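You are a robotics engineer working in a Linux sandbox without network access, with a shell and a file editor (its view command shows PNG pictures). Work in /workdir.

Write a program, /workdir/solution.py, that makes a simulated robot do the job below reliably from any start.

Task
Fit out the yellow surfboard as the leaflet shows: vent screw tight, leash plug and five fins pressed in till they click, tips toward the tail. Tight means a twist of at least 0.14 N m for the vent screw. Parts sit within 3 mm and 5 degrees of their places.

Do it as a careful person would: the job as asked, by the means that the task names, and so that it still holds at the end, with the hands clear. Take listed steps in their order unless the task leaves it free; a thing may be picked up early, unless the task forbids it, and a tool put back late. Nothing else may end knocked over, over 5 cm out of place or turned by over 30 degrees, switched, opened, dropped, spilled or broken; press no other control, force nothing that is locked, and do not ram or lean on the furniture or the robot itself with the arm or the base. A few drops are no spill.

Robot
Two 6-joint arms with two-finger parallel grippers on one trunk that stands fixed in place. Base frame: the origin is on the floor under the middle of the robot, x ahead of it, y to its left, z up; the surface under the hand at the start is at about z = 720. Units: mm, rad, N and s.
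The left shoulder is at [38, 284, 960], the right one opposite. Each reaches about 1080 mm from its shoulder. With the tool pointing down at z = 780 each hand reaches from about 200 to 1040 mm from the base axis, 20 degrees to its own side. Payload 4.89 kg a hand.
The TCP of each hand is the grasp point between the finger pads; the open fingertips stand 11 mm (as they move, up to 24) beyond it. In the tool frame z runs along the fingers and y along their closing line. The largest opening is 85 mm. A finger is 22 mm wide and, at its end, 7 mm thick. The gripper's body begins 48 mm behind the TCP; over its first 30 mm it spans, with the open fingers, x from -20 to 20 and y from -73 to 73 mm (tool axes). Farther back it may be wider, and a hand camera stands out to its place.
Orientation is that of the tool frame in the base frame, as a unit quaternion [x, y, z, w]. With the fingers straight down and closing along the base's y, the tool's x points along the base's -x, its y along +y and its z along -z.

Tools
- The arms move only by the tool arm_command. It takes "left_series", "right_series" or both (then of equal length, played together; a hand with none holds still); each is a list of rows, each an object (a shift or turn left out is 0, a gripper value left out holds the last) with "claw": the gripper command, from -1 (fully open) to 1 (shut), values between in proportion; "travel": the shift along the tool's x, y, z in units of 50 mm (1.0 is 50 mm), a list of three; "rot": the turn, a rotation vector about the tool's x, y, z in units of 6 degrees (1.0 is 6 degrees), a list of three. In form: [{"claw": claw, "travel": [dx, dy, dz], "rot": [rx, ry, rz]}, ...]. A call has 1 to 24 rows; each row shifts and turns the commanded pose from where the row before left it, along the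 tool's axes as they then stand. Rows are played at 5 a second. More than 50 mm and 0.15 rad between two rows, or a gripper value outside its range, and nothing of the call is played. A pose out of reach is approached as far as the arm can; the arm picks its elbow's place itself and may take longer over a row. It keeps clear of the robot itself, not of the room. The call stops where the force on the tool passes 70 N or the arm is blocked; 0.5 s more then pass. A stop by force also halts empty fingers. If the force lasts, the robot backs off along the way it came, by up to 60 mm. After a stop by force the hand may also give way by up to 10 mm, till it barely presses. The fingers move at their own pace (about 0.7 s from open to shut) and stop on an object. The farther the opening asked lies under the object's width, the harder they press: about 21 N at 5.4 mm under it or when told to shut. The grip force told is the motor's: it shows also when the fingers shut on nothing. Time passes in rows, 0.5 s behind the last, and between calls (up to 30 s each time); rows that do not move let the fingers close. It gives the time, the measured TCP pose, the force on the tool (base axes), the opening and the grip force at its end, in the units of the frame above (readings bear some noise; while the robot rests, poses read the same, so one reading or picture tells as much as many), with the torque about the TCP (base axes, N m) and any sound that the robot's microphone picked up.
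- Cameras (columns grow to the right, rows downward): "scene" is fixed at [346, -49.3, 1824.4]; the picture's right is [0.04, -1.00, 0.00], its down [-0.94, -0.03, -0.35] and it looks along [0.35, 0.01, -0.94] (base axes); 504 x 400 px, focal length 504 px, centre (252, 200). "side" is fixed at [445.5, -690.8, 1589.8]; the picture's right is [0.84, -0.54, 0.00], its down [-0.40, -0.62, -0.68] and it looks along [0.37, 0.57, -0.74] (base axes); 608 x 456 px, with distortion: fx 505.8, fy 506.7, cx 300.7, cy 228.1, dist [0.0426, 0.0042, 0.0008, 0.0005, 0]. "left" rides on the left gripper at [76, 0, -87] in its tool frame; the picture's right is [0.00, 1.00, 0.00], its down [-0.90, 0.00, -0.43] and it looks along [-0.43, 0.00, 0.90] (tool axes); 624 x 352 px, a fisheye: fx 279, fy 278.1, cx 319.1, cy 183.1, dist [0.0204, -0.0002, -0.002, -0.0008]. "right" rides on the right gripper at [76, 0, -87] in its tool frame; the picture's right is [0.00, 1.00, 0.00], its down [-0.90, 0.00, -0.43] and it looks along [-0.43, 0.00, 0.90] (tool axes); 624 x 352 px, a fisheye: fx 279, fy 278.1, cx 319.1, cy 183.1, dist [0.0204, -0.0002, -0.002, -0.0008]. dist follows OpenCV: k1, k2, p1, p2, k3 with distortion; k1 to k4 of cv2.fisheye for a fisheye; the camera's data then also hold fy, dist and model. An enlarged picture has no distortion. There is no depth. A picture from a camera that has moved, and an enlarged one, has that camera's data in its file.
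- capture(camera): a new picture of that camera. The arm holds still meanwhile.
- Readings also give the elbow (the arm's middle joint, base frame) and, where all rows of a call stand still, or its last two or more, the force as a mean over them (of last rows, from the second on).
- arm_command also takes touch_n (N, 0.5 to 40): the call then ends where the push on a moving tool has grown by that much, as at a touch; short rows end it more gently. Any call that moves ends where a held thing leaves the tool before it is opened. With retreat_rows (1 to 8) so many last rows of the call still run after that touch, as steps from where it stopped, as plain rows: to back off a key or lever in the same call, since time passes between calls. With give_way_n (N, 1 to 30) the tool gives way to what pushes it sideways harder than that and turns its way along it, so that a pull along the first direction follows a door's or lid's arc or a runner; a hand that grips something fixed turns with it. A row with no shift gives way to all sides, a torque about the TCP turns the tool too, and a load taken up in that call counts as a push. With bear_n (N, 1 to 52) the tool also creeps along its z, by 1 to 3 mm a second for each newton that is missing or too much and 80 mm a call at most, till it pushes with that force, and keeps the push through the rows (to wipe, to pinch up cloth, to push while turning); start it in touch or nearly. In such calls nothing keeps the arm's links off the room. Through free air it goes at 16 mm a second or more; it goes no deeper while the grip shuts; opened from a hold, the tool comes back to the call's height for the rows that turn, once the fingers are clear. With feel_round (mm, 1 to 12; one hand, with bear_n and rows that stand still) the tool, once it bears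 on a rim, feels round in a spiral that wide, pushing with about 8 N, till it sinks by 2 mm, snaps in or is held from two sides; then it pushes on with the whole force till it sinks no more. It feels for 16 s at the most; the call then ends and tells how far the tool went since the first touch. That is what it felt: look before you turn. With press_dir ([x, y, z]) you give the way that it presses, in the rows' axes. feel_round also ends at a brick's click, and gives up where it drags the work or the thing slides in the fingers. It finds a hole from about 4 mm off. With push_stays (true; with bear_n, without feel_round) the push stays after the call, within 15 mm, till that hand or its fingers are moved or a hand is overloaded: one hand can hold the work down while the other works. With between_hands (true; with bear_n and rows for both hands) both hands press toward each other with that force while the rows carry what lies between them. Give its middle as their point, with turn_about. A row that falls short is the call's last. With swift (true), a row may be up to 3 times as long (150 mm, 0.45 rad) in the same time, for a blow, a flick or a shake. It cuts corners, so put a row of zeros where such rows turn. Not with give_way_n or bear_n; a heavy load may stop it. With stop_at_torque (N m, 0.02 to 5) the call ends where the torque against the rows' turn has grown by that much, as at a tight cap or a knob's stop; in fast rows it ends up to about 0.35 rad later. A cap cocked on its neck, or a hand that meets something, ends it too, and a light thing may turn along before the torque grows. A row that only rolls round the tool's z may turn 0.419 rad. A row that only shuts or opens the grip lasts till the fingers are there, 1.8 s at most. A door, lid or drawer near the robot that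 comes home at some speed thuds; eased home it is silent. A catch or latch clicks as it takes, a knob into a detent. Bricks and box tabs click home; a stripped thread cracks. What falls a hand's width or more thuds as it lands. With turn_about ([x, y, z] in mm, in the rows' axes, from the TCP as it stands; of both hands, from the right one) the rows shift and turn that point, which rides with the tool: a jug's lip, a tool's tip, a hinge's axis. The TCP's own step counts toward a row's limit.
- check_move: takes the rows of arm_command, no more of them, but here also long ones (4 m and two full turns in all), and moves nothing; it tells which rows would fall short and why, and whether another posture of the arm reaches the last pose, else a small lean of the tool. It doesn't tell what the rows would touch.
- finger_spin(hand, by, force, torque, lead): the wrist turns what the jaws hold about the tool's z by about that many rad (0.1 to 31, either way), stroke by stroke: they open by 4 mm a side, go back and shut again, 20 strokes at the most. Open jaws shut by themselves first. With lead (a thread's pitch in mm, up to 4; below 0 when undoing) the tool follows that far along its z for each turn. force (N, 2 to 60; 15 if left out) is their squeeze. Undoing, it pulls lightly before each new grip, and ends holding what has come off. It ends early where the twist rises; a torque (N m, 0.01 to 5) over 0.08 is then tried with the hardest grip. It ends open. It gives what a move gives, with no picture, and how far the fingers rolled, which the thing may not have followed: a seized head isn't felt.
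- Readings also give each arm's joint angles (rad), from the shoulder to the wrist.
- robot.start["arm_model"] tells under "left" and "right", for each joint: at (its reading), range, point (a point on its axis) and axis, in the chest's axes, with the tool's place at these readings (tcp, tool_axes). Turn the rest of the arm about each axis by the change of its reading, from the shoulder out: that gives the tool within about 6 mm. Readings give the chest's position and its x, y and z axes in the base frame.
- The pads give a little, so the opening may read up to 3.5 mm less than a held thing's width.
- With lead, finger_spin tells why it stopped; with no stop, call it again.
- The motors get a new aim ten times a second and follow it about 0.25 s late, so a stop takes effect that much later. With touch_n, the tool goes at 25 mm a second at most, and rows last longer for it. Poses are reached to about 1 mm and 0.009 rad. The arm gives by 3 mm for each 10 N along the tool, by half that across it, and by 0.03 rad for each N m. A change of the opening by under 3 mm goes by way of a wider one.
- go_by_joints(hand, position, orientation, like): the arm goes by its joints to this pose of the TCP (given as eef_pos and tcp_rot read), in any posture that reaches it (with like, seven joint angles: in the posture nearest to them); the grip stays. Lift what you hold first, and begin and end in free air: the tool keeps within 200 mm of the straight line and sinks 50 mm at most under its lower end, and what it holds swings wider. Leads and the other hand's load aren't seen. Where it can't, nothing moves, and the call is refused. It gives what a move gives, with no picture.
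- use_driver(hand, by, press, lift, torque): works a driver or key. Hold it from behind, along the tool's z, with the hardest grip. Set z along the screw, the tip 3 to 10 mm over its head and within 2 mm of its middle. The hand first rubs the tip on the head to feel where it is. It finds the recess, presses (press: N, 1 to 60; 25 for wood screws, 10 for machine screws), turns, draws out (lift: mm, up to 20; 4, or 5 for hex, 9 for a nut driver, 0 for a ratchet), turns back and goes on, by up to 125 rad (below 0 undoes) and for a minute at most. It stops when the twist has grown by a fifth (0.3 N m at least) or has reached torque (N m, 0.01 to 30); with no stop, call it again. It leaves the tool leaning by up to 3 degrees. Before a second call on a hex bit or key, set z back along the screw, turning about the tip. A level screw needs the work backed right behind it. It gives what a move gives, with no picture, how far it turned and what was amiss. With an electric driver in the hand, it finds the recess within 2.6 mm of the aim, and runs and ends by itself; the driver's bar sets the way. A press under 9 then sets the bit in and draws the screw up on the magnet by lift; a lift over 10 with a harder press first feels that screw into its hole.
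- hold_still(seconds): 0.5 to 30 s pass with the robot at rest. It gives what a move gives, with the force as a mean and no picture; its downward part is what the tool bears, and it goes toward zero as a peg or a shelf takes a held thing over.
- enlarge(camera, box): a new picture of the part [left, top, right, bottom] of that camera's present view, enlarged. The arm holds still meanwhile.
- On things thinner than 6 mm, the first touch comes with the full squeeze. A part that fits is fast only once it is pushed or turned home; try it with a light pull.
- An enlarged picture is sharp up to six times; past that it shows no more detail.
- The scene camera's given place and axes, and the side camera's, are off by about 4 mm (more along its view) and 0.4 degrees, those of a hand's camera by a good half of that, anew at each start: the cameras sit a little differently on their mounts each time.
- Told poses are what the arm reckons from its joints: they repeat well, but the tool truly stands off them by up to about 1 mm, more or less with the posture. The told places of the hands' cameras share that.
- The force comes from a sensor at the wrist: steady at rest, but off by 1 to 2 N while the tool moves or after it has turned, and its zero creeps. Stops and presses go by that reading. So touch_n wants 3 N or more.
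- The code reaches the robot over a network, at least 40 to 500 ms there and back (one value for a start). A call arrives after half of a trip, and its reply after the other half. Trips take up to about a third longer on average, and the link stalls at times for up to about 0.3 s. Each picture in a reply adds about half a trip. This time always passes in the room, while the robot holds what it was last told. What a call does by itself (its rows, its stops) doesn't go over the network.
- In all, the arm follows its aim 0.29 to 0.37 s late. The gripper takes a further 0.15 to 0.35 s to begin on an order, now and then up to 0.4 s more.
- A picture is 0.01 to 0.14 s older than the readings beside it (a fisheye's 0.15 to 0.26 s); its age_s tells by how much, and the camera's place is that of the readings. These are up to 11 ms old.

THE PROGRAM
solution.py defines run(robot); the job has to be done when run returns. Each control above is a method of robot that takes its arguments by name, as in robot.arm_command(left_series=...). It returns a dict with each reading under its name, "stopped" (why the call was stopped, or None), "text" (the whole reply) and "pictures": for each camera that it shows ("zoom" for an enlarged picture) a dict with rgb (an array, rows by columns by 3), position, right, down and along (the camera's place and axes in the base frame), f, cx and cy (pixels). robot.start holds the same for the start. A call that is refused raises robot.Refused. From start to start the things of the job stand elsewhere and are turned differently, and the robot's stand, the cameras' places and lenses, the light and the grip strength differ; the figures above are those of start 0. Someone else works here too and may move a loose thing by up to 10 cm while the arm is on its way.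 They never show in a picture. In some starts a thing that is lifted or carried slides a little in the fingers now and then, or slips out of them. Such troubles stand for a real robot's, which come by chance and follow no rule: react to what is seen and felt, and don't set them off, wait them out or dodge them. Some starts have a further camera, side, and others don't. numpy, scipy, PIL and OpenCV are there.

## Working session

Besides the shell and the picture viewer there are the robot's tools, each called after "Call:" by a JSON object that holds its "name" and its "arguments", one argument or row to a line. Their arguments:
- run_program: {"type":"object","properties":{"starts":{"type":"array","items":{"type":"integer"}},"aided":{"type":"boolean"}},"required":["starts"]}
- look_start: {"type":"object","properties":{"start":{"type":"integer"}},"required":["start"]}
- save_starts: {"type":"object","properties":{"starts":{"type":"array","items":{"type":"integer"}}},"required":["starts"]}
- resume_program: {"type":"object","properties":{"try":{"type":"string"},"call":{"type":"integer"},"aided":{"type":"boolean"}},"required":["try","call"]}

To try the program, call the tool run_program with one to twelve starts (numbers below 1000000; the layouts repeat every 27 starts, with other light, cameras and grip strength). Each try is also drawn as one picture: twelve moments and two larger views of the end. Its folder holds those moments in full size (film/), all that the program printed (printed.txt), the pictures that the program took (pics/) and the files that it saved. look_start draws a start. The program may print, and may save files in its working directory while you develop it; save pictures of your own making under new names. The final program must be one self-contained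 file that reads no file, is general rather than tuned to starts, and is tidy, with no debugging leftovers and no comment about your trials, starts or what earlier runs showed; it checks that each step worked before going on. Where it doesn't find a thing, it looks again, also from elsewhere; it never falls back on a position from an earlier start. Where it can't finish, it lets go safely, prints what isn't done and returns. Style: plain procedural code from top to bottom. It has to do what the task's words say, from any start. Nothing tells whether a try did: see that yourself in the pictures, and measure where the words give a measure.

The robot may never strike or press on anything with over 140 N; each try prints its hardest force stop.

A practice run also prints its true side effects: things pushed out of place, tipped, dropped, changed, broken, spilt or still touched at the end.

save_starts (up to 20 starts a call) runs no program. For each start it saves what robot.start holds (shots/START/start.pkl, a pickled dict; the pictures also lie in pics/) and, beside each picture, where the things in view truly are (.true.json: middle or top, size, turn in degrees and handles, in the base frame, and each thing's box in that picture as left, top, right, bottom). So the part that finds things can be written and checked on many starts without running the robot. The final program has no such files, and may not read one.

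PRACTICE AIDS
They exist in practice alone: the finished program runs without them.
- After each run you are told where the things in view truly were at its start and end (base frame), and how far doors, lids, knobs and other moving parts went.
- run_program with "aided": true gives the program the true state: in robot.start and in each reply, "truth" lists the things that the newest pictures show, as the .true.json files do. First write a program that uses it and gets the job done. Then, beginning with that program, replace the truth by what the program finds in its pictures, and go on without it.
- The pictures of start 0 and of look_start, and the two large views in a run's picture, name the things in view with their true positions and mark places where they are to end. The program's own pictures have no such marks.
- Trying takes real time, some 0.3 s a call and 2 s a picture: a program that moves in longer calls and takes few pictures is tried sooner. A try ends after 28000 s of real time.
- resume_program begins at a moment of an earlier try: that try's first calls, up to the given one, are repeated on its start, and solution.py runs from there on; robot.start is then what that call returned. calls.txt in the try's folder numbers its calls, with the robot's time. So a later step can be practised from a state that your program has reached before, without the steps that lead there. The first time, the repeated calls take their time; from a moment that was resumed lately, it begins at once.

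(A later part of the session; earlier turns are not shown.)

View /workdir/dev/m2.png

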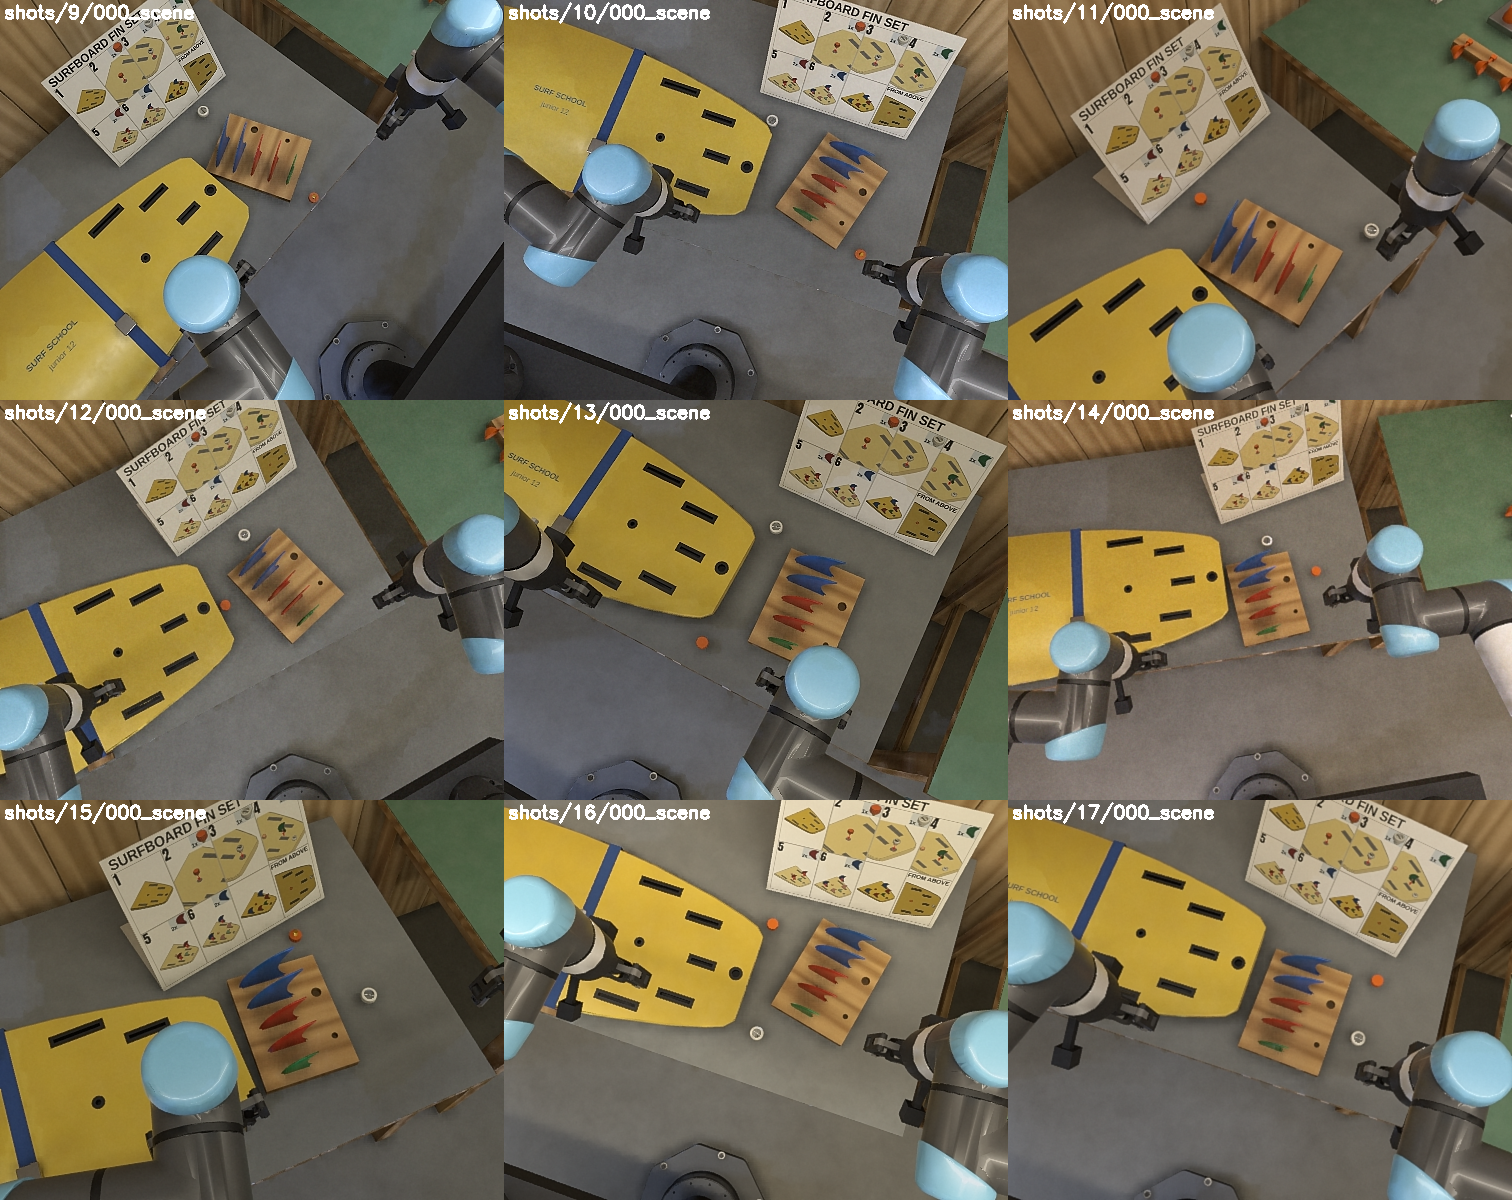

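View /workdir/dev/m3.png

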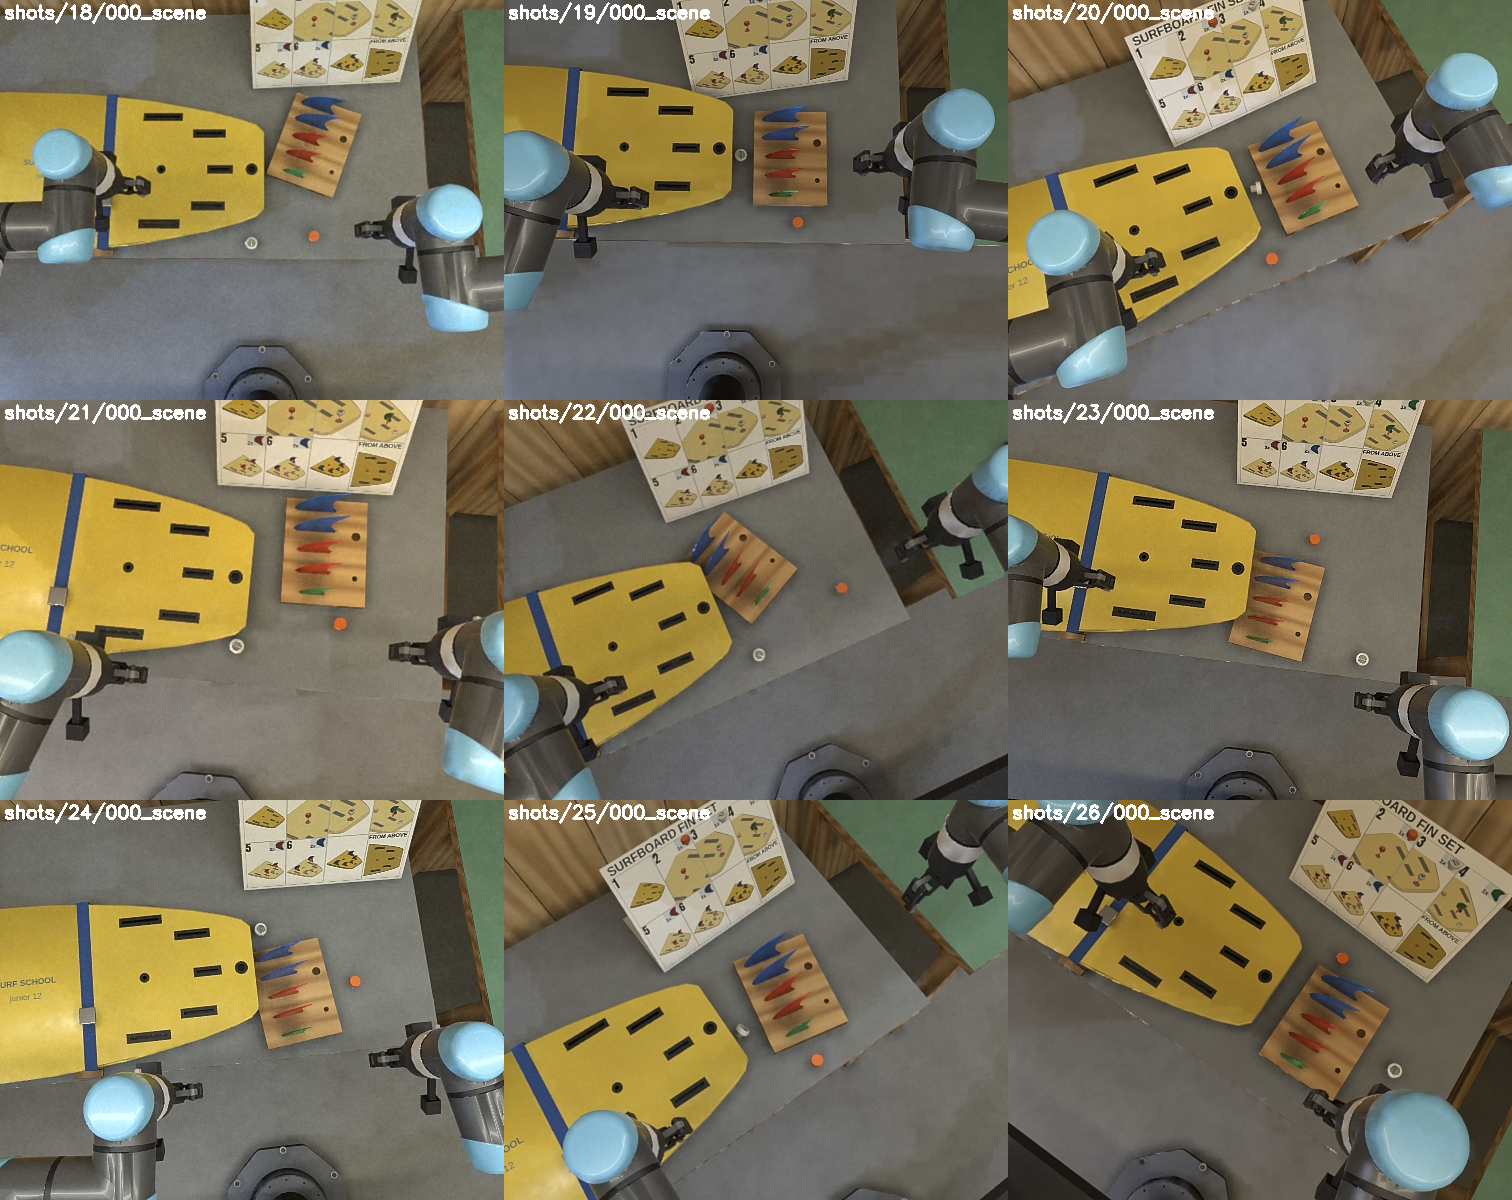

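```bash
cd /workdir; cat > dev/tr.py <<'E'
import json,glob,pickle
def truth(s):
    T={}
    for f in sorted(glob.glob(f'shots/{s}/pics/*.true.json')):
        for t in json.load(open(f))['things']:
            T[(t['name'],tuple(t['centre']))]=t
    return list(T.values())
if __name__=='__main__':
    for s in range(40):
        d=pickle.load(open(f'shots/{s}/start.pkl','rb'))
        print(s,'L',d['left_eef_pos'],'R',d['right_eef_pos'],list(d['pictures']),d['chest position'], d['pictures']['scene']['position'],d['pictures']['scene']['f'],d['pictures']['scene']['rgb'].shape,d['pictures']['right']['rgb'].shape,d['pictures']['right']['f'])
        for t in truth(s):
            if 'large' in t['name'] or 'medium' in t['name']: continue
            print('    ',{k:v for k,v in t.items() if k!='box'})
E
python3 dev/tr.py
```

```text
0 L [656.1, 187.1, 1033.0] R [537.6, -350.9, 1029.6] ['scene', 'right', 'left', 'side'] [-0.1, 0.1, 959.9] [ 346.   -49.3 1824.4] 503.6 (400, 504, 3) (352, 624, 3) 279.0
     {'name': 'small fin', 'centre': [640.0, -171.0, 765.0], 'size': [70.0, 7.0, 74.0], 'yaw': -92.0, 'tilt': 0, 'foot_top_z': [728.0, 802.0]}
     {'name': 'leash plug', 'centre': [637.0, -351.0, 732.0], 'size': [32.0, 32.0, 25.0], 'yaw': -138.0, 'tilt': 0, 'foot_top_z': [720.0, 745.0]}
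     {'name': 'vent screw', 'centre': [946.0, -121.0, 732.0], 'size': [28.0, 27.0, 25.0], 'yaw': 180.0, 'tilt': 0, 'foot_top_z': [720.0, 745.0]}
     {'name': 'fin holder', 'centre': [740.0, -196.0, 731.0], 'size': [190.0, 250.0, 22.0], 'yaw': -92.0, 'tilt': 0, 'foot_top_z': [720.0, 742.0]}
1 L [697.1, 325.2, 989.4] R [668.6, -289.3, 1057.7] ['scene', 'right', 'left', 'side'] [-0.1, -0.0, 960.0] [ 275.2   59.6 2092.5] 549.5 (400, 504, 3) (352, 624, 3) 279.0
     {'name': 'small fin', 'centre': [625.0, -84.0, 765.0], 'size': [70.0, 7.0, 74.0], 'yaw': -95.0, 'tilt': 0, 'foot_top_z': [728.0, 802.0]}
     {'name': 'leash plug', 'centre': [617.0, 48.0, 732.0], 'size': [32.0, 32.0, 25.0], 'yaw': -71.0, 'tilt': 0, 'foot_top_z': [720.0, 745.0]}
     {'name': 'vent screw', 'centre': [934.0, -127.0, 732.0], 'size': [28.0, 27.0, 25.0], 'yaw': -52.0, 'tilt': 0, 'foot_top_z': [720.0, 745.0]}
     {'name': 'fin holder', 'centre': [723.0, -114.0, 731.0], 'size': [190.0, 250.0, 22.0], 'yaw': -95.0, 'tilt': 0, 'foot_top_z': [720.0, 742.0]}
2 L [529.6, 182.8, 1008.3] R [587.1, -309.0, 1002.5] ['scene', 'right', 'left', 'side'] [-0.0, -0.2, 960.1] [ 556.7  135.2 1753.3] 395.5 (400, 504, 3) (352, 624, 3) 279.0
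     {'name': 'small fin', 'centre': [617.0, -136.0, 765.0], 'size': [70.0, 7.0, 74.0], 'yaw': -97.0, 'tilt': 0, 'foot_top_z': [728.0, 802.0]}
     {'name': 'leash plug', 'centre': [617.0, 55.0, 732.0], 'size': [32.0, 32.0, 25.0], 'yaw': -109.0, 'tilt': 0, 'foot_top_z': [720.0, 745.0]}
     {'name': 'vent screw', 'centre': [888.0, -135.0, 732.0], 'size': [28.0, 27.0, 25.0], 'yaw': -132.0, 'tilt': 0, 'foot_top_z': [720.0, 745.0]}
     {'name': 'fin holder', 'centre': [714.0, -171.0, 731.0], 'size': [190.0, 250.0, 22.0], 'yaw': -97.0, 'tilt': 0, 'foot_top_z': [720.0, 742.0]}
3 L [611.4, 238.9, 1035.0] R [698.6, -280.4, 1003.2] ['scene', 'right', 'left', 'side'] [0.1, -0.2, 960.1] [ 832.5  -26.8 1835.8] 466.7 (400, 504, 3) (352, 624, 3) 279.0
     {'name': 'small fin', 'centre': [687.0, -52.0, 765.0], 'size': [70.0, 7.0, 74.0], 'yaw': -92.0, 'tilt': 0, 'foot_top_z': [728.0, 802.0]}
     {'name': 'leash plug', 'centre': [599.0, -8.0, 732.0], 'size': [32.0, 32.0, 25.0], 'yaw': -52.0, 'tilt': 0, 'foot_top_z': [720.0, 745.0]}
     {'name': 'vent screw', 'centre': [889.0, -260.0, 732.0], 'size': [28.0, 27.0, 25.0], 'yaw': 68.0, 'tilt': 0, 'foot_top_z': [720.0, 745.0]}
     {'name': 'fin holder', 'centre': [786.0, -76.0, 731.0], 'size': [190.0, 250.0, 22.0], 'yaw': -92.0, 'tilt': 0, 'foot_top_z': [720.0, 742.0]}
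     {'name': 'leaflet', 'centre': [1062.0, -129.0, 853.0], 'size': [420.0, 193.0, 265.0], 'yaw': -85.0, 'tilt': 0, 'foot_top_z': [720.0, 985.0]}
4 L [527.8, 189.2, 1098.6] R [579.6, -313.6, 1014.5] ['scene', 'right', 'left', 'side'] [-0.1, -0.1, 959.9] [ 499.9  163.6 1811.2] 378.0 (400, 504, 3) (352, 624, 3) 279.0
     {'name': 'small fin', 'centre': [751.0, -78.0, 765.0], 'size': [70.0, 7.0, 74.0], 'yaw': -95.0, 'tilt': 0, 'foot_top_z': [728.0, 802.0]}
     {'name': 'leash plug', 'centre': [633.0, -224.0, 732.0], 'size': [32.0, 32.0, 25.0], 'yaw': 35.0, 'tilt': 0, 'foot_top_z': [720.0, 745.0]}
     {'name': 'vent screw', 'centre': [689.0, -313.0, 732.0], 'size': [28.0, 27.0, 25.0], 'yaw': -39.0, 'tilt': 0, 'foot_top_z': [720.0, 745.0]}
     {'name': 'fin holder', 'centre': [849.0, -108.0, 731.0], 'size': [190.0, 250.0, 22.0], 'yaw': -95.0, 'tilt': 0, 'foot_top_z': [720.0, 742.0]}
5 L [653.0, 395.4, 1059.6] R [526.9, -191.2, 1081.4] ['scene', 'right', 'left', 'side'] [0.2, -0.1, 959.9] [ 452.1  222.9 1838.5] 388.2 (400, 504, 3) (352, 624, 3) 279.0
     {'name': 'small fin', 'centre': [694.0, 10.0, 765.0], 'size': [70.0, 7.0, 74.0], 'yaw': -92.0, 'tilt': 0, 'foot_top_z': [728.0, 802.0]}
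     {'name': 'leash plug', 'centre': [636.0, -203.0, 732.0], 'size': [32.0, 32.0, 25.0], 'yaw': 81.0, 'tilt': 0, 'foot_top_z': [720.0, 745.0]}
     {'name': 'vent screw', 'centre': [627.0, 68.0, 732.0], 'size': [28.0, 27.0, 25.0], 'yaw': 122.0, 'tilt': 0, 'foot_top_z': [720.0, 745.0]}
6 L [654.2, 212.2, 1026.5] R [492.9, -266.4, 1057.4] ['scene', 'right', 'left', 'side'] [0.1, 0.1, 959.9] [ 543.5 -175.6 1859.3] 293.2 (400, 504, 3) (352, 624, 3) 279.0
     {'name': 'small fin', 'centre': [733.0, -103.0, 765.0], 'size': [70.0, 7.0, 74.0], 'yaw': -97.0, 'tilt': 0, 'foot_top_z': [728.0, 802.0]}
     {'name': 'leash plug', 'centre': [651.0, -129.0, 732.0], 'size': [32.0, 32.0, 25.0], 'yaw': 84.0, 'tilt': 0, 'foot_top_z': [720.0, 745.0]}
     {'name': 'vent screw', 'centre': [551.0, -241.0, 732.0], 'size': [28.0, 27.0, 25.0], 'yaw': -28.0, 'tilt': 0, 'foot_top_z': [720.0, 745.0]}
7 L [622.6, 224.2, 1000.0] R [693.5, -313.9, 1007.3] ['scene', 'right', 'left', 'side'] [-0.0, -0.1, 960.1] [ 507.9 -133.7 1760.1] 406.1 (400, 504, 3) (352, 624, 3) 279.0
     {'name': 'small fin', 'centre': [728.0, -123.0, 765.0], 'size': [70.0, 7.0, 74.0], 'yaw': -90.0, 'tilt': 0, 'foot_top_z': [728.0, 802.0]}
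     {'name': 'leash plug', 'centre': [803.0, -295.0, 732.0], 'size': [32.0, 32.0, 25.0], 'yaw': -16.0, 'tilt': 0, 'foot_top_z': [720.0, 745.0]}
     {'name': 'vent screw', 'centre': [674.0, -168.0, 732.0], 'size': [28.0, 27.0, 25.0], 'yaw': -153.0, 'tilt': 0, 'foot_top_z': [720.0, 745.0]}
     {'name': 'fin holder', 'centre': [828.0, -146.0, 731.0], 'size': [190.0, 250.0, 22.0], 'yaw': -90.0, 'tilt': 0, 'foot_top_z': [720.0, 742.0]}
8 L [614.7, 294.9, 1097.5] R [596.5, -360.0, 1093.2] ['scene', 'right', 'left', 'side'] [0.0, 0.1, 960.0] [ 516.8 -128.5 1806. ] 448.1 (400, 504, 3) (352, 624, 3) 279.0
     {'name': 'small fin', 'centre': [638.0, -94.0, 765.0], 'size': [70.0, 7.0, 74.0], 'yaw': -78.0, 'tilt': 0, 'foot_top_z': [728.0, 802.0]}
     {'name': 'leash plug', 'centre': [681.0, -333.0, 732.0], 'size': [32.0, 32.0, 25.0], 'yaw': 122.0, 'tilt': 0, 'foot_top_z': [720.0, 745.0]}
     {'name': 'vent screw', 'centre': [950.0, -175.0, 732.0], 'size': [28.0, 27.0, 25.0], 'yaw': 70.0, 'tilt': 0, 'foot_top_z': [720.0, 745.0]}
9 L [589.2, 163.1, 1092.0] R [569.0, -328.7, 1057.4] ['scene', 'right', 'left', 'side'] [0.3, 0.1, 960.1] [ 533.   143.6 1780.7] 398.3 (400, 504, 3) (352, 624, 3) 279.0
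     {'name': 'small fin', 'centre': [708.0, -206.0, 765.0], 'size': [70.0, 7.0, 74.0], 'yaw': -69.0, 'tilt': 0, 'foot_top_z': [728.0, 802.0]}
     {'name': 'leash plug', 'centre': [1023.0, -187.0, 732.0], 'size': [32.0, 32.0, 25.0], 'yaw': 176.0, 'tilt': 0, 'foot_top_z': [720.0, 745.0]}
     {'name': 'vent screw', 'centre': [617.0, -199.0, 732.0], 'size': [28.0, 27.0, 25.0], 'yaw': -180.0, 'tilt': 180, 'foot_top_z': [720.0, 745.0]}
     {'name': 'fin holder', 'centre': [809.0, -190.0, 731.0], 'size': [190.0, 250.0, 22.0], 'yaw': -69.0, 'tilt': 0, 'foot_top_z': [720.0, 742.0]}
10 L [546.2, 126.2, 1028.6] R [558.2, -322.0, 1053.6] ['scene', 'right', 'left', 'side'] [0.3, 0.2, 960.0] [ 489.4  -77.7 1802.5] 414.7 (400, 504, 3) (352, 624, 3) 279.0
     {'name': 'small fin', 'centre': [667.0, -146.0, 765.0], 'size': [70.0, 7.0, 74.0], 'yaw': -106.0, 'tilt': 0, 'foot_top_z': [728.0, 802.0]}
     {'name': 'leash plug', 'centre': [884.0, 15.0, 732.0], 'size': [32.0, 32.0, 25.0], 'yaw': -27.0, 'tilt': 0, 'foot_top_z': [720.0, 745.0]}
     {'name': 'vent screw', 'centre': [620.0, -318.0, 732.0], 'size': [28.0, 27.0, 25.0], 'yaw': 158.0, 'tilt': 180, 'foot_top_z': [720.0, 745.0]}
     {'name': 'fin holder', 'centre': [757.0, -195.0, 731.0], 'size': [190.0, 250.0, 22.0], 'yaw': -106.0, 'tilt': 0, 'foot_top_z': [720.0, 742.0]}
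11 L [540.5, 145.6, 1055.7] R [545.4, -235.2, 1025.0] ['scene', 'right', 'left', 'side'] [-0.0, 0.1, 960.0] [ 409.5  203.7 1809. ] 549.5 (400, 504, 3) (352, 624, 3) 279.0
     {'name': 'small fin', 'centre': [654.0, -143.0, 765.0], 'size': [70.0, 7.0, 74.0], 'yaw': -74.0, 'tilt': 0, 'foot_top_z': [728.0, 802.0]}
     {'name': 'leash plug', 'centre': [655.0, -345.0, 732.0], 'size': [32.0, 32.0, 25.0], 'yaw': 42.0, 'tilt': 0, 'foot_top_z': [720.0, 745.0]}
     {'name': 'vent screw', 'centre': [970.0, -120.0, 732.0], 'size': [28.0, 27.0, 25.0], 'yaw': -52.0, 'tilt': 0, 'foot_top_z': [720.0, 745.0]}
     {'name': 'fin holder', 'centre': [756.0, -137.0, 731.0], 'size': [190.0, 250.0, 22.0], 'yaw': -74.0, 'tilt': 0, 'foot_top_z': [720.0, 742.0]}
12 L [668.4, 186.6, 1034.1] R [583.3, -420.3, 1070.8] ['scene', 'right', 'left', 'side'] [0.0, 0.1, 960.0] [ 576.5  -94.7 1860.4] 432.5 (400, 504, 3) (352, 624, 3) 279.0
     {'name': 'small fin', 'centre': [641.0, -292.0, 765.0], 'size': [70.0, 7.0, 74.0], 'yaw': -75.0, 'tilt': 0, 'foot_top_z': [728.0, 802.0]}
     {'name': 'leash plug', 'centre': [915.0, -254.0, 732.0], 'size': [32.0, 32.0, 25.0], 'yaw': 87.0, 'tilt': 0, 'foot_top_z': [720.0, 745.0]}
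     {'name': 'vent screw', 'centre': [768.0, -121.0, 732.0], 'size': [28.0, 27.0, 25.0], 'yaw': 70.0, 'tilt': 0, 'foot_top_z': [720.0, 745.0]}
     {'name': 'fin holder', 'centre': [743.0, -287.0, 731.0], 'size': [190.0, 250.0, 22.0], 'yaw': -75.0, 'tilt': 0, 'foot_top_z': [720.0, 742.0]}
13 L [547.5, 117.9, 1085.0] R [562.9, -294.8, 1048.1] ['scene', 'right', 'left', 'side'] [-0.2, 0.1, 960.0] [ 477.3 -256.4 1841.3] 492.4 (400, 504, 3) (352, 624, 3) 279.0
     {'name': 'small fin', 'centre': [693.0, -217.0, 765.0], 'size': [70.0, 7.0, 74.0], 'yaw': -87.0, 'tilt': 0, 'foot_top_z': [728.0, 802.0]}
     {'name': 'leash plug', 'centre': [946.0, -76.0, 732.0], 'size': [32.0, 32.0, 25.0], 'yaw': 111.0, 'tilt': 0, 'foot_top_z': [720.0, 745.0]}
     {'name': 'vent screw', 'centre': [613.0, -55.0, 732.0], 'size': [28.0, 27.0, 25.0], 'yaw': -164.0, 'tilt': 0, 'foot_top_z': [720.0, 745.0]}
     {'name': 'fin holder', 'centre': [794.0, -234.0, 731.0], 'size': [190.0, 250.0, 22.0], 'yaw': -87.0, 'tilt': 0, 'foot_top_z': [720.0, 742.0]}
14 L [524.0, 199.0, 997.3] R [593.6, -285.9, 1014.4] ['scene', 'right', 'left', 'side'] [-0.1, 0.2, 960.2] [ 386.7  -44.1 1851.6] 396.9 (400, 504, 3) (352, 624, 3) 279.0
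     {'name': 'small fin', 'centre': [605.0, -102.0, 765.0], 'size': [70.0, 7.0, 74.0], 'yaw': -85.0, 'tilt': 0, 'foot_top_z': [728.0, 802.0]}
     {'name': 'leash plug', 'centre': [882.0, -143.0, 732.0], 'size': [32.0, 32.0, 25.0], 'yaw': -10.0, 'tilt': 0, 'foot_top_z': [720.0, 745.0]}
     {'name': 'vent screw', 'centre': [764.0, -272.0, 732.0], 'size': [28.0, 27.0, 25.0], 'yaw': 166.0, 'tilt': 0, 'foot_top_z': [720.0, 745.0]}
     {'name': 'fin holder', 'centre': [706.0, -115.0, 731.0], 'size': [190.0, 250.0, 22.0], 'yaw': -85.0, 'tilt': 0, 'foot_top_z': [720.0, 742.0]}
15 L [537.8, 158.2, 1051.4] R [578.2, -326.2, 1017.1] ['scene', 'right', 'left', 'side'] [0.1, -0.1, 960.0] [ 390.1  165.6 1755.3] 549.5 (400, 504, 3) (352, 624, 3) 279.0
     {'name': 'small fin', 'centre': [659.0, -46.0, 765.0], 'size': [70.0, 7.0, 74.0], 'yaw': -94.0, 'tilt': 0, 'foot_top_z': [728.0, 802.0]}
     {'name': 'leash plug', 'centre': [744.0, -244.0, 732.0], 'size': [32.0, 32.0, 25.0], 'yaw': 61.0, 'tilt': 0, 'foot_top_z': [720.0, 745.0]}
     {'name': 'vent screw', 'centre': [938.0, -170.0, 732.0], 'size': [28.0, 27.0, 25.0], 'yaw': 158.0, 'tilt': 180, 'foot_top_z': [720.0, 745.0]}
     {'name': 'fin holder', 'centre': [757.0, -75.0, 731.0], 'size': [190.0, 250.0, 22.0], 'yaw': -94.0, 'tilt': 0, 'foot_top_z': [720.0, 742.0]}
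16 L [605.4, 238.3, 1080.4] R [621.1, -251.6, 1082.6] ['scene', 'right', 'left', 'side'] [-0.0, -0.1, 960.0] [ 517.6  -39.  1814.9] 458.3 (400, 504, 3) (352, 624, 3) 279.0
     {'name': 'small fin', 'centre': [703.0, -94.0, 765.0], 'size': [70.0, 7.0, 74.0], 'yaw': -103.0, 'tilt': 0, 'foot_top_z': [728.0, 802.0]}
     {'name': 'leash plug', 'centre': [618.0, -7.0, 732.0], 'size': [32.0, 32.0, 25.0], 'yaw': 75.0, 'tilt': 0, 'foot_top_z': [720.0, 745.0]}
     {'name': 'vent screw', 'centre': [884.0, 41.0, 732.0], 'size': [28.0, 27.0, 25.0], 'yaw': -163.0, 'tilt': 0, 'foot_top_z': [720.0, 745.0]}
     {'name': 'fin holder', 'centre': [796.0, -137.0, 731.0], 'size': [190.0, 250.0, 22.0], 'yaw': -103.0, 'tilt': 0, 'foot_top_z': [720.0, 742.0]}
17 L [546.4, 127.7, 1089.1] R [582.1, -316.0, 1005.5] ['scene', 'right', 'left', 'side'] [-0.2, 0.1, 960.0] [ 466.9 -130.4 1744.7] 451.0 (400, 504, 3) (352, 624, 3) 279.0
     {'name': 'small fin', 'centre': [627.0, -98.0, 765.0], 'size': [70.0, 7.0, 74.0], 'yaw': -93.0, 'tilt': 0, 'foot_top_z': [728.0, 802.0]}
     {'name': 'leash plug', 'centre': [705.0, -276.0, 732.0], 'size': [32.0, 32.0, 25.0], 'yaw': 86.0, 'tilt': 0, 'foot_top_z': [720.0, 745.0]}
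     {'name': 'vent screw', 'centre': [851.0, -284.0, 732.0], 'size': [28.0, 27.0, 25.0], 'yaw': 175.0, 'tilt': 0, 'foot_top_z': [720.0, 745.0]}
     {'name': 'fin holder', 'centre': [726.0, -124.0, 731.0], 'size': [190.0, 250.0, 22.0], 'yaw': -93.0, 'tilt': 0, 'foot_top_z': [720.0, 742.0]}
18 L [675.8, 305.2, 995.6] R [585.3, -239.5, 1028.2] ['scene', 'right', 'left', 'side'] [-0.0, 0.1, 959.8] [ 497.4   19.2 1873. ] 430.4 (400, 504, 3) (352, 624, 3) 279.0
     {'name': 'small fin', 'centre': [776.0, -85.0, 765.0], 'size': [70.0, 7.0, 74.0], 'yaw': -110.0, 'tilt': 0, 'foot_top_z': [728.0, 802.0]}
     {'name': 'leash plug', 'centre': [590.0, 32.0, 732.0], 'size': [32.0, 32.0, 25.0], 'yaw': -9.0, 'tilt': 0, 'foot_top_z': [720.0, 745.0]}
     {'name': 'vent screw', 'centre': [609.0, -133.0, 732.0], 'size': [28.0, 27.0, 25.0], 'yaw': 142.0, 'tilt': 0, 'foot_top_z': [720.0, 745.0]}
     {'name': 'fin holder', 'centre': [862.0, -140.0, 731.0], 'size': [190.0, 250.0, 22.0], 'yaw': -110.0, 'tilt': 0, 'foot_top_z': [720.0, 742.0]}
19 L [594.4, 138.1, 1085.1] R [670.8, -357.2, 1037.2] ['scene', 'right', 'left', 'side'] [0.1, -0.0, 960.0] [ 490.7 -109.  1801.1] 420.0 (400, 504, 3) (352, 624, 3) 279.0
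     {'name': 'small fin', 'centre': [670.0, -178.0, 765.0], 'size': [70.0, 7.0, 74.0], 'yaw': -90.0, 'tilt': 0, 'foot_top_z': [728.0, 802.0]}
     {'name': 'leash plug', 'centre': [775.0, -72.0, 732.0], 'size': [32.0, 32.0, 25.0], 'yaw': 8.0, 'tilt': 0, 'foot_top_z': [720.0, 745.0]}
     {'name': 'vent screw', 'centre': [601.0, -219.0, 732.0], 'size': [28.0, 27.0, 25.0], 'yaw': 126.0, 'tilt': 0, 'foot_top_z': [720.0, 745.0]}
     {'name': 'fin holder', 'centre': [770.0, -200.0, 731.0], 'size': [190.0, 250.0, 22.0], 'yaw': -90.0, 'tilt': 0, 'foot_top_z': [720.0, 742.0]}
20 L [668.9, 222.9, 1006.3] R [667.3, -298.9, 1026.4] ['scene', 'right', 'left', 'side'] [-0.2, -0.0, 960.1] [ 464.7   62.5 1809.1] 461.3 (400, 504, 3) (352, 624, 3) 279.0
     {'name': 'small fin', 'centre': [720.0, -178.0, 765.0], 'size': [70.0, 7.0, 74.0], 'yaw': -90.0, 'tilt': 0, 'foot_top_z': [728.0, 802.0]}
     {'name': 'leash plug', 'centre': [833.0, -82.0, 736.0], 'size': [32.0, 32.0, 25.0], 'yaw': -14.0, 'tilt': 90, 'foot_top_z': [714.0, 757.0]}
     {'name': 'vent screw', 'centre': [655.0, -49.0, 732.0], 'size': [28.0, 27.0, 25.0], 'yaw': 129.0, 'tilt': 0, 'foot_top_z': [720.0, 745.0]}
     {'name': 'fin holder', 'centre': [820.0, -200.0, 731.0], 'size': [190.0, 250.0, 22.0], 'yaw': -90.0, 'tilt': 0, 'foot_top_z': [720.0, 742.0]}
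21 L [549.4, 110.4, 1019.3] R [620.1, -406.8, 1017.3] ['scene', 'right', 'left', 'side'] [0.1, -0.1, 959.9] [ 548.1 -121.7 1791.8] 473.8 (400, 504, 3) (352, 624, 3) 279.0
     {'name': 'small fin', 'centre': [768.0, -246.0, 765.0], 'size': [70.0, 7.0, 74.0], 'yaw': -89.0, 'tilt': 0, 'foot_top_z': [728.0, 802.0]}
     {'name': 'leash plug', 'centre': [633.0, -84.0, 732.0], 'size': [32.0, 32.0, 25.0], 'yaw': -117.0, 'tilt': 0, 'foot_top_z': [720.0, 745.0]}
     {'name': 'vent screw', 'centre': [704.0, -311.0, 732.0], 'size': [28.0, 27.0, 25.0], 'yaw': -123.0, 'tilt': 0, 'foot_top_z': [720.0, 745.0]}
     {'name': 'fin holder', 'centre': [868.0, -265.0, 731.0], 'size': [190.0, 250.0, 22.0], 'yaw': -89.0, 'tilt': 0, 'foot_top_z': [720.0, 742.0]}
22 L [650.4, 363.4, 1037.6] R [664.9, -308.1, 1043.9] ['scene', 'right', 'left', 'side'] [-0.0, 0.0, 960.2] [ 559.5   86.7 1809.8] 420.3 (400, 504, 3) (352, 624, 3) 279.0
     {'name': 'small fin', 'centre': [756.0, -17.0, 765.0], 'size': [70.0, 7.0, 74.0], 'yaw': -63.0, 'tilt': 0, 'foot_top_z': [728.0, 802.0]}
     {'name': 'leash plug', 'centre': [622.0, 51.0, 732.0], 'size': [32.0, 32.0, 25.0], 'yaw': -136.0, 'tilt': 0, 'foot_top_z': [720.0, 745.0]}
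     {'name': 'vent screw', 'centre': [693.0, -216.0, 732.0], 'size': [28.0, 27.0, 25.0], 'yaw': 126.0, 'tilt': 0, 'foot_top_z': [720.0, 745.0]}
23 L [662.7, 363.5, 995.1] R [508.1, -236.8, 1072.9] ['scene', 'right', 'left', 'side'] [0.1, -0.0, 960.0] [ 5.2660e+02 -1.0000e+00  1.8427e+03] 435.1 (400, 504, 3) (352, 624, 3) 279.0
     {'name': 'small fin', 'centre': [613.0, 8.0, 765.0], 'size': [70.0, 7.0, 74.0], 'yaw': -98.0, 'tilt': 0, 'foot_top_z': [728.0, 802.0]}
     {'name': 'leash plug', 'centre': [598.0, -255.0, 732.0], 'size': [32.0, 32.0, 25.0], 'yaw': -100.0, 'tilt': 0, 'foot_top_z': [720.0, 745.0]}
     {'name': 'vent screw', 'centre': [892.0, -104.0, 732.0], 'size': [28.0, 27.0, 25.0], 'yaw': 173.0, 'tilt': 0, 'foot_top_z': [720.0, 745.0]}
     {'name': 'fin holder', 'centre': [709.0, -27.0, 731.0], 'size': [190.0, 250.0, 22.0], 'yaw': -98.0, 'tilt': 0, 'foot_top_z': [720.0, 742.0]}
24 L [504.3, 243.0, 1048.9] R [523.3, -201.6, 1013.3] ['scene', 'right', 'left', 'side'] [-0.0, 0.2, 960.1] [ 529.7   85.2 1872.3] 455.1 (400, 504, 3) (352, 624, 3) 279.0
     {'name': 'small fin', 'centre': [609.0, -33.0, 765.0], 'size': [70.0, 7.0, 74.0], 'yaw': -83.0, 'tilt': 0, 'foot_top_z': [728.0, 802.0]}
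     {'name': 'leash plug', 'centre': [885.0, 22.0, 732.0], 'size': [32.0, 32.0, 25.0], 'yaw': 160.0, 'tilt': 0, 'foot_top_z': [720.0, 745.0]}
     {'name': 'vent screw', 'centre': [723.0, -201.0, 732.0], 'size': [28.0, 27.0, 25.0], 'yaw': 79.0, 'tilt': 0, 'foot_top_z': [720.0, 745.0]}
     {'name': 'fin holder', 'centre': [711.0, -42.0, 731.0], 'size': [190.0, 250.0, 22.0], 'yaw': -83.0, 'tilt': 0, 'foot_top_z': [720.0, 742.0]}
25 L [588.2, 285.5, 993.8] R [698.5, -395.1, 1010.5] ['scene', 'right', 'left', 'side'] [-0.0, -0.1, 960.1] [ 465.2  155.6 1805.2] 471.4 (400, 504, 3) (352, 624, 3) 279.0
     {'name': 'small fin', 'centre': [669.0, -88.0, 765.0], 'size': [70.0, 7.0, 74.0], 'yaw': -101.0, 'tilt': 0, 'foot_top_z': [728.0, 802.0]}
     {'name': 'leash plug', 'centre': [745.0, 23.0, 733.0], 'size': [32.0, 32.0, 25.0], 'yaw': 16.0, 'tilt': 60, 'foot_top_z': [711.0, 755.0]}
     {'name': 'vent screw', 'centre': [589.0, -82.0, 732.0], 'size': [28.0, 27.0, 25.0], 'yaw': -25.0, 'tilt': 0, 'foot_top_z': [720.0, 745.0]}
     {'name': 'fin holder', 'centre': [764.0, -128.0, 731.0], 'size': [190.0, 250.0, 22.0], 'yaw': -101.0, 'tilt': 0, 'foot_top_z': [720.0, 742.0]}
26 L [642.5, 276.4, 1054.9] R [528.9, -186.5, 1094.0] ['scene', 'right', 'left', 'side'] [-0.1, -0.2, 960.1] [ 471.6  -76.2 1750.2] 454.1 (400, 504, 3) (352, 624, 3) 279.0
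     {'name': 'small fin', 'centre': [609.0, -72.0, 765.0], 'size': [70.0, 7.0, 74.0], 'yaw': -91.0, 'tilt': 0, 'foot_top_z': [728.0, 802.0]}
     {'name': 'leash plug', 'centre': [718.0, -268.0, 732.0], 'size': [32.0, 32.0, 25.0], 'yaw': -177.0, 'tilt': 0, 'foot_top_z': [720.0, 745.0]}
     {'name': 'vent screw', 'centre': [877.0, -38.0, 732.0], 'size': [28.0, 27.0, 25.0], 'yaw': 168.0, 'tilt': 0, 'foot_top_z': [720.0, 745.0]}
     {'name': 'fin holder', 'centre': [709.0, -94.0, 731.0], 'size': [190.0, 250.0, 22.0], 'yaw': -91.0, 'tilt': 0, 'foot_top_z': [720.0, 742.0]}
27 L [546.5, 124.1, 1062.7] R [713.5, -328.4, 1026.6] ['scene', 'right', 'left', 'side'] [-0.2, 0.0, 960.0] [ 520.6   36.7 1875.3] 461.7 (400, 504, 3) (352, 624, 3) 279.0
     {'name': 'small fin', 'centre': [640.0, -171.0, 765.0], 'size': [70.0, 7.0, 74.0], 'yaw': -92.0, 'tilt': 0, 'foot_top_z': [728.0, 802.0]}
     {'name': 'leash plug', 'centre': [637.0, -351.0, 732.0], 'size': [32.0, 32.0, 25.0], 'yaw': -138.0, 'tilt': 0, 'foot_top_z': [720.0, 745.0]}
     {'name': 'vent screw', 'centre': [946.0, -121.0, 732.0], 'size': [28.0, 27.0, 25.0], 'yaw': 180.0, 'tilt': 0, 'foot_top_z': [720.0, 745.0]}
     {'name': 'fin holder', 'centre': [740.0, -196.0, 731.0], 'size': [190.0, 250.0, 22.0], 'yaw': -92.0, 'tilt': 0, 'foot_top_z': [720.0, 742.0]}
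28 L [607.1, 202.8, 1011.8] R [502.2, -248.8, 1092.1] ['scene', 'right', 'left', 'side'] [0.1, 0.1, 959.9] [ 458.8    6.7 1792.6] 395.3 (400, 504, 3) (352, 624, 3) 279.0
     {'name': 'small fin', 'centre': [625.0, -84.0, 765.0], 'size': [70.0, 7.0, 74.0], 'yaw': -95.0, 'tilt': 0, 'foot_top_z': [728.0, 802.0]}
     {'name': 'leash plug', 'centre': [617.0, 48.0, 732.0], 'size': [32.0, 32.0, 25.0], 'yaw': -71.0, 'tilt': 0, 'foot_top_z': [720.0, 745.0]}
     {'name': 'vent screw', 'centre': [934.0, -127.0, 732.0], 'size': [28.0, 27.0, 25.0], 'yaw': -52.0, 'tilt': 0, 'foot_top_z': [720.0, 745.0]}
     {'name': 'fin holder', 'centre': [723.0, -114.0, 731.0], 'size': [190.0, 250.0, 22.0], 'yaw': -95.0, 'tilt': 0, 'foot_top_z': [720.0, 742.0]}
29 L [559.8, 199.5, 1080.6] R [692.7, -410.1, 1070.5] ['scene', 'right', 'left', 'side'] [0.0, 0.0, 960.1] [ 418.1   92.1 1765.4] 516.8 (400, 504, 3) (352, 624, 3) 279.0
     {'name': 'small fin', 'centre': [617.0, -136.0, 765.0], 'size': [70.0, 7.0, 74.0], 'yaw': -97.0, 'tilt': 0, 'foot_top_z': [728.0, 802.0]}
     {'name': 'leash plug', 'centre': [617.0, 55.0, 732.0], 'size': [32.0, 32.0, 25.0], 'yaw': -109.0, 'tilt': 0, 'foot_top_z': [720.0, 745.0]}
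     {'name': 'vent screw', 'centre': [888.0, -135.0, 732.0], 'size': [28.0, 27.0, 25.0], 'yaw': -132.0, 'tilt': 0, 'foot_top_z': [720.0, 745.0]}
     {'name': 'fin holder', 'centre': [714.0, -171.0, 731.0], 'size': [190.0, 250.0, 22.0], 'yaw': -97.0, 'tilt': 0, 'foot_top_z': [720.0, 742.0]}
30 L [635.3, 182.6, 1019.1] R [555.9, -273.5, 1090.7] ['scene', 'right', 'left', 'side'] [0.0, -0.1, 959.8] [ 488.1  -95.1 1805.4] 529.4 (400, 504, 3) (352, 624, 3) 279.0
     {'name': 'small fin', 'centre': [687.0, -52.0, 765.0], 'size': [70.0, 7.0, 74.0], 'yaw': -92.0, 'tilt': 0, 'foot_top_z': [728.0, 802.0]}
     {'name': 'leash plug', 'centre': [599.0, -8.0, 732.0], 'size': [32.0, 32.0, 25.0], 'yaw': -52.0, 'tilt': 0, 'foot_top_z': [720.0, 745.0]}
     {'name': 'vent screw', 'centre': [889.0, -260.0, 732.0], 'size': [28.0, 27.0, 25.0], 'yaw': 68.0, 'tilt': 0, 'foot_top_z': [720.0, 745.0]}
     {'name': 'fin holder', 'centre': [786.0, -76.0, 731.0], 'size': [190.0, 250.0, 22.0], 'yaw': -92.0, 'tilt': 0, 'foot_top_z': [720.0, 742.0]}
31 L [570.2, 173.7, 1001.8] R [564.6, -288.2, 1038.3] ['scene', 'right', 'left', 'side'] [-0.1, 0.0, 959.9] [ 586.2 -235.  1803.6] 510.0 (400, 504, 3) (352, 624, 3) 279.0
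     {'name': 'small fin', 'centre': [751.0, -78.0, 765.0], 'size': [70.0, 7.0, 74.0], 'yaw': -95.0, 'tilt': 0, 'foot_top_z': [728.0, 802.0]}
     {'name': 'leash plug', 'centre': [633.0, -224.0, 732.0], 'size': [32.0, 32.0, 25.0], 'yaw': 35.0, 'tilt': 0, 'foot_top_z': [720.0, 745.0]}
     {'name': 'vent screw', 'centre': [689.0, -313.0, 732.0], 'size': [28.0, 27.0, 25.0], 'yaw': -39.0, 'tilt': 0, 'foot_top_z': [720.0, 745.0]}
32 L [500.9, 344.1, 1059.1] R [542.0, -142.6, 1093.7] ['scene', 'right', 'left', 'side'] [-0.1, -0.2, 960.1] [ 458.2  147.  1845.2] 472.0 (400, 504, 3) (352, 624, 3) 279.0
     {'name': 'small fin', 'centre': [694.0, 9.0, 765.0], 'size': [70.0, 7.0, 74.0], 'yaw': -92.0, 'tilt': 0, 'foot_top_z': [728.0, 802.0]}
     {'name': 'leash plug', 'centre': [636.0, -203.0, 732.0], 'size': [32.0, 32.0, 25.0], 'yaw': 81.0, 'tilt': 0, 'foot_top_z': [720.0, 745.0]}
     {'name': 'vent screw', 'centre': [627.0, 68.0, 732.0], 'size': [28.0, 27.0, 25.0], 'yaw': 122.0, 'tilt': 0, 'foot_top_z': [720.0, 745.0]}
33 L [619.8, 146.5, 1071.2] R [664.3, -385.1, 1056.2] ['scene', 'right', 'left', 'side'] [0.0, 0.1, 960.1] [ 527.6 -267.5 1810.1] 355.1 (400, 504, 3) (352, 624, 3) 279.0
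     {'name': 'small fin', 'centre': [733.0, -103.0, 765.0], 'size': [70.0, 7.0, 74.0], 'yaw': -97.0, 'tilt': 0, 'foot_top_z': [728.0, 802.0]}
     {'name': 'leash plug', 'centre': [651.0, -129.0, 732.0], 'size': [32.0, 32.0, 25.0], 'yaw': 84.0, 'tilt': 0, 'foot_top_z': [720.0, 745.0]}
     {'name': 'vent screw', 'centre': [551.0, -241.0, 732.0], 'size': [28.0, 27.0, 25.0], 'yaw': -28.0, 'tilt': 0, 'foot_top_z': [720.0, 745.0]}
     {'name': 'fin holder', 'centre': [830.0, -137.0, 731.0], 'size': [190.0, 250.0, 22.0], 'yaw': -97.0, 'tilt': 0, 'foot_top_z': [720.0, 742.0]}
34 L [577.7, 191.7, 1096.6] R [553.5, -258.6, 1003.2] ['scene', 'right', 'left', 'side'] [-0.0, -0.0, 959.9] [ 518.7  -50.4 1776.2] 416.1 (400, 504, 3) (352, 624, 3) 279.0
     {'name': 'small fin', 'centre': [728.0, -123.0, 765.0], 'size': [70.0, 7.0, 74.0], 'yaw': -90.0, 'tilt': 0, 'foot_top_z': [728.0, 802.0]}
     {'name': 'leash plug', 'centre': [803.0, -295.0, 732.0], 'size': [32.0, 32.0, 25.0], 'yaw': -16.0, 'tilt': 0, 'foot_top_z': [720.0, 745.0]}
     {'name': 'vent screw', 'centre': [674.0, -168.0, 732.0], 'size': [28.0, 27.0, 25.0], 'yaw': -153.0, 'tilt': 0, 'foot_top_z': [720.0, 745.0]}
     {'name': 'fin holder', 'centre': [828.0, -146.0, 731.0], 'size': [190.0, 250.0, 22.0], 'yaw': -90.0, 'tilt': 0, 'foot_top_z': [720.0, 742.0]}
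35 L [518.7, 212.1, 1041.0] R [548.5, -259.1, 1093.7] ['scene', 'right', 'left', 'side'] [-0.1, 0.0, 960.1] [ 409.2  128.1 2149.7] 549.5 (400, 504, 3) (352, 624, 3) 279.0
     {'name': 'small fin', 'centre': [638.0, -94.0, 765.0], 'size': [70.0, 7.0, 74.0], 'yaw': -78.0, 'tilt': 0, 'foot_top_z': [728.0, 802.0]}
     {'name': 'leash plug', 'centre': [681.0, -333.0, 732.0], 'size': [32.0, 32.0, 25.0], 'yaw': 122.0, 'tilt': 0, 'foot_top_z': [720.0, 745.0]}
     {'name': 'vent screw', 'centre': [950.0, -175.0, 732.0], 'size': [28.0, 27.0, 25.0], 'yaw': 70.0, 'tilt': 0, 'foot_top_z': [720.0, 745.0]}
     {'name': 'fin holder', 'centre': [740.0, -94.0, 731.0], 'size': [190.0, 250.0, 22.0], 'yaw': -78.0, 'tilt': 0, 'foot_top_z': [720.0, 742.0]}
36 L [549.8, 108.5, 998.9] R [631.1, -363.7, 1088.3] ['scene', 'right', 'left', 'side'] [0.0, 0.0, 960.1] [ 624.8 -327.3 1737.4] 449.8 (400, 504, 3) (352, 624, 3) 279.0
     {'name': 'small fin', 'centre': [708.0, -206.0, 765.0], 'size': [70.0, 7.0, 74.0], 'yaw': -69.0, 'tilt': 0, 'foot_top_z': [728.0, 802.0]}
     {'name': 'leash plug', 'centre': [1023.0, -187.0, 732.0], 'size': [32.0, 32.0, 25.0], 'yaw': 176.0, 'tilt': 0, 'foot_top_z': [720.0, 745.0]}
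     {'name': 'vent screw', 'centre': [617.0, -199.0, 732.0], 'size': [28.0, 27.0, 25.0], 'yaw': -180.0, 'tilt': 180, 'foot_top_z': [720.0, 745.0]}
     {'name': 'fin holder', 'centre': [809.0, -190.0, 731.0], 'size': [190.0, 250.0, 22.0], 'yaw': -69.0, 'tilt': 0, 'foot_top_z': [720.0, 742.0]}
37 L [552.3, 97.1, 1082.4] R [556.6, -403.5, 1036.8] ['scene', 'right', 'left', 'side'] [-0.0, 0.0, 960.0] [ 498.7 -130.2 1792.2] 433.9 (400, 504, 3) (352, 624, 3) 279.0
     {'name': 'small fin', 'centre': [667.0, -146.0, 765.0], 'size': [70.0, 7.0, 74.0], 'yaw': -106.0, 'tilt': 0, 'foot_top_z': [728.0, 802.0]}
     {'name': 'leash plug', 'centre': [884.0, 15.0, 732.0], 'size': [32.0, 32.0, 25.0], 'yaw': -27.0, 'tilt': 0, 'foot_top_z': [720.0, 745.0]}
     {'name': 'vent screw', 'centre': [620.0, -317.0, 732.0], 'size': [28.0, 27.0, 25.0], 'yaw': 158.0, 'tilt': 180, 'foot_top_z': [720.0, 745.0]}
     {'name': 'fin holder', 'centre': [757.0, -195.0, 731.0], 'size': [190.0, 250.0, 22.0], 'yaw': -106.0, 'tilt': 0, 'foot_top_z': [720.0, 742.0]}
38 L [551.3, 226.1, 1079.9] R [510.2, -307.5, 1042.3] ['scene', 'right', 'left', 'side'] [0.0, 0.1, 960.2] [ 543.8 -132.4 1852.6] 478.6 (400, 504, 3) (352, 624, 3) 279.0
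     {'name': 'small fin', 'centre': [654.0, -143.0, 765.0], 'size': [70.0, 7.0, 74.0], 'yaw': -74.0, 'tilt': 0, 'foot_top_z': [728.0, 802.0]}
     {'name': 'leash plug', 'centre': [655.0, -345.0, 732.0], 'size': [32.0, 32.0, 25.0], 'yaw': 42.0, 'tilt': 0, 'foot_top_z': [720.0, 745.0]}
     {'name': 'vent screw', 'centre': [970.0, -119.0, 732.0], 'size': [28.0, 27.0, 25.0], 'yaw': -52.0, 'tilt': 0, 'foot_top_z': [720.0, 745.0]}
     {'name': 'fin holder', 'centre': [756.0, -136.0, 731.0], 'size': [190.0, 250.0, 22.0], 'yaw': -74.0, 'tilt': 0, 'foot_top_z': [720.0, 742.0]}
39 L [556.0, 68.8, 1070.2] R [517.9, -412.0, 1094.2] ['scene', 'right', 'left', 'side'] [-0.1, 0.1, 960.1] [ 473.4 -153.7 1836.9] 477.8 (400, 504, 3) (352, 624, 3) 279.0
     {'name': 'small fin', 'centre': [641.0, -292.0, 765.0], 'size': [70.0, 7.0, 74.0], 'yaw': -75.0, 'tilt': 0, 'foot_top_z': [728.0, 802.0]}
     {'name': 'leash plug', 'centre': [915.0, -254.0, 732.0], 'size': [32.0, 32.0, 25.0], 'yaw': 87.0, 'tilt': 0, 'foot_top_z': [720.0, 745.0]}
     {'name': 'vent screw', 'centre': [768.0, -121.0, 732.0], 'size': [28.0, 27.0, 25.0], 'yaw': 70.0, 'tilt': 0, 'foot_top_z': [720.0, 745.0]}
     {'name': 'fin holder', 'centre': [743.0, -287.0, 731.0], 'size': [190.0, 250.0, 22.0], 'yaw': -75.0, 'tilt': 0, 'foot_top_z': [720.0, 742.0]}
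```

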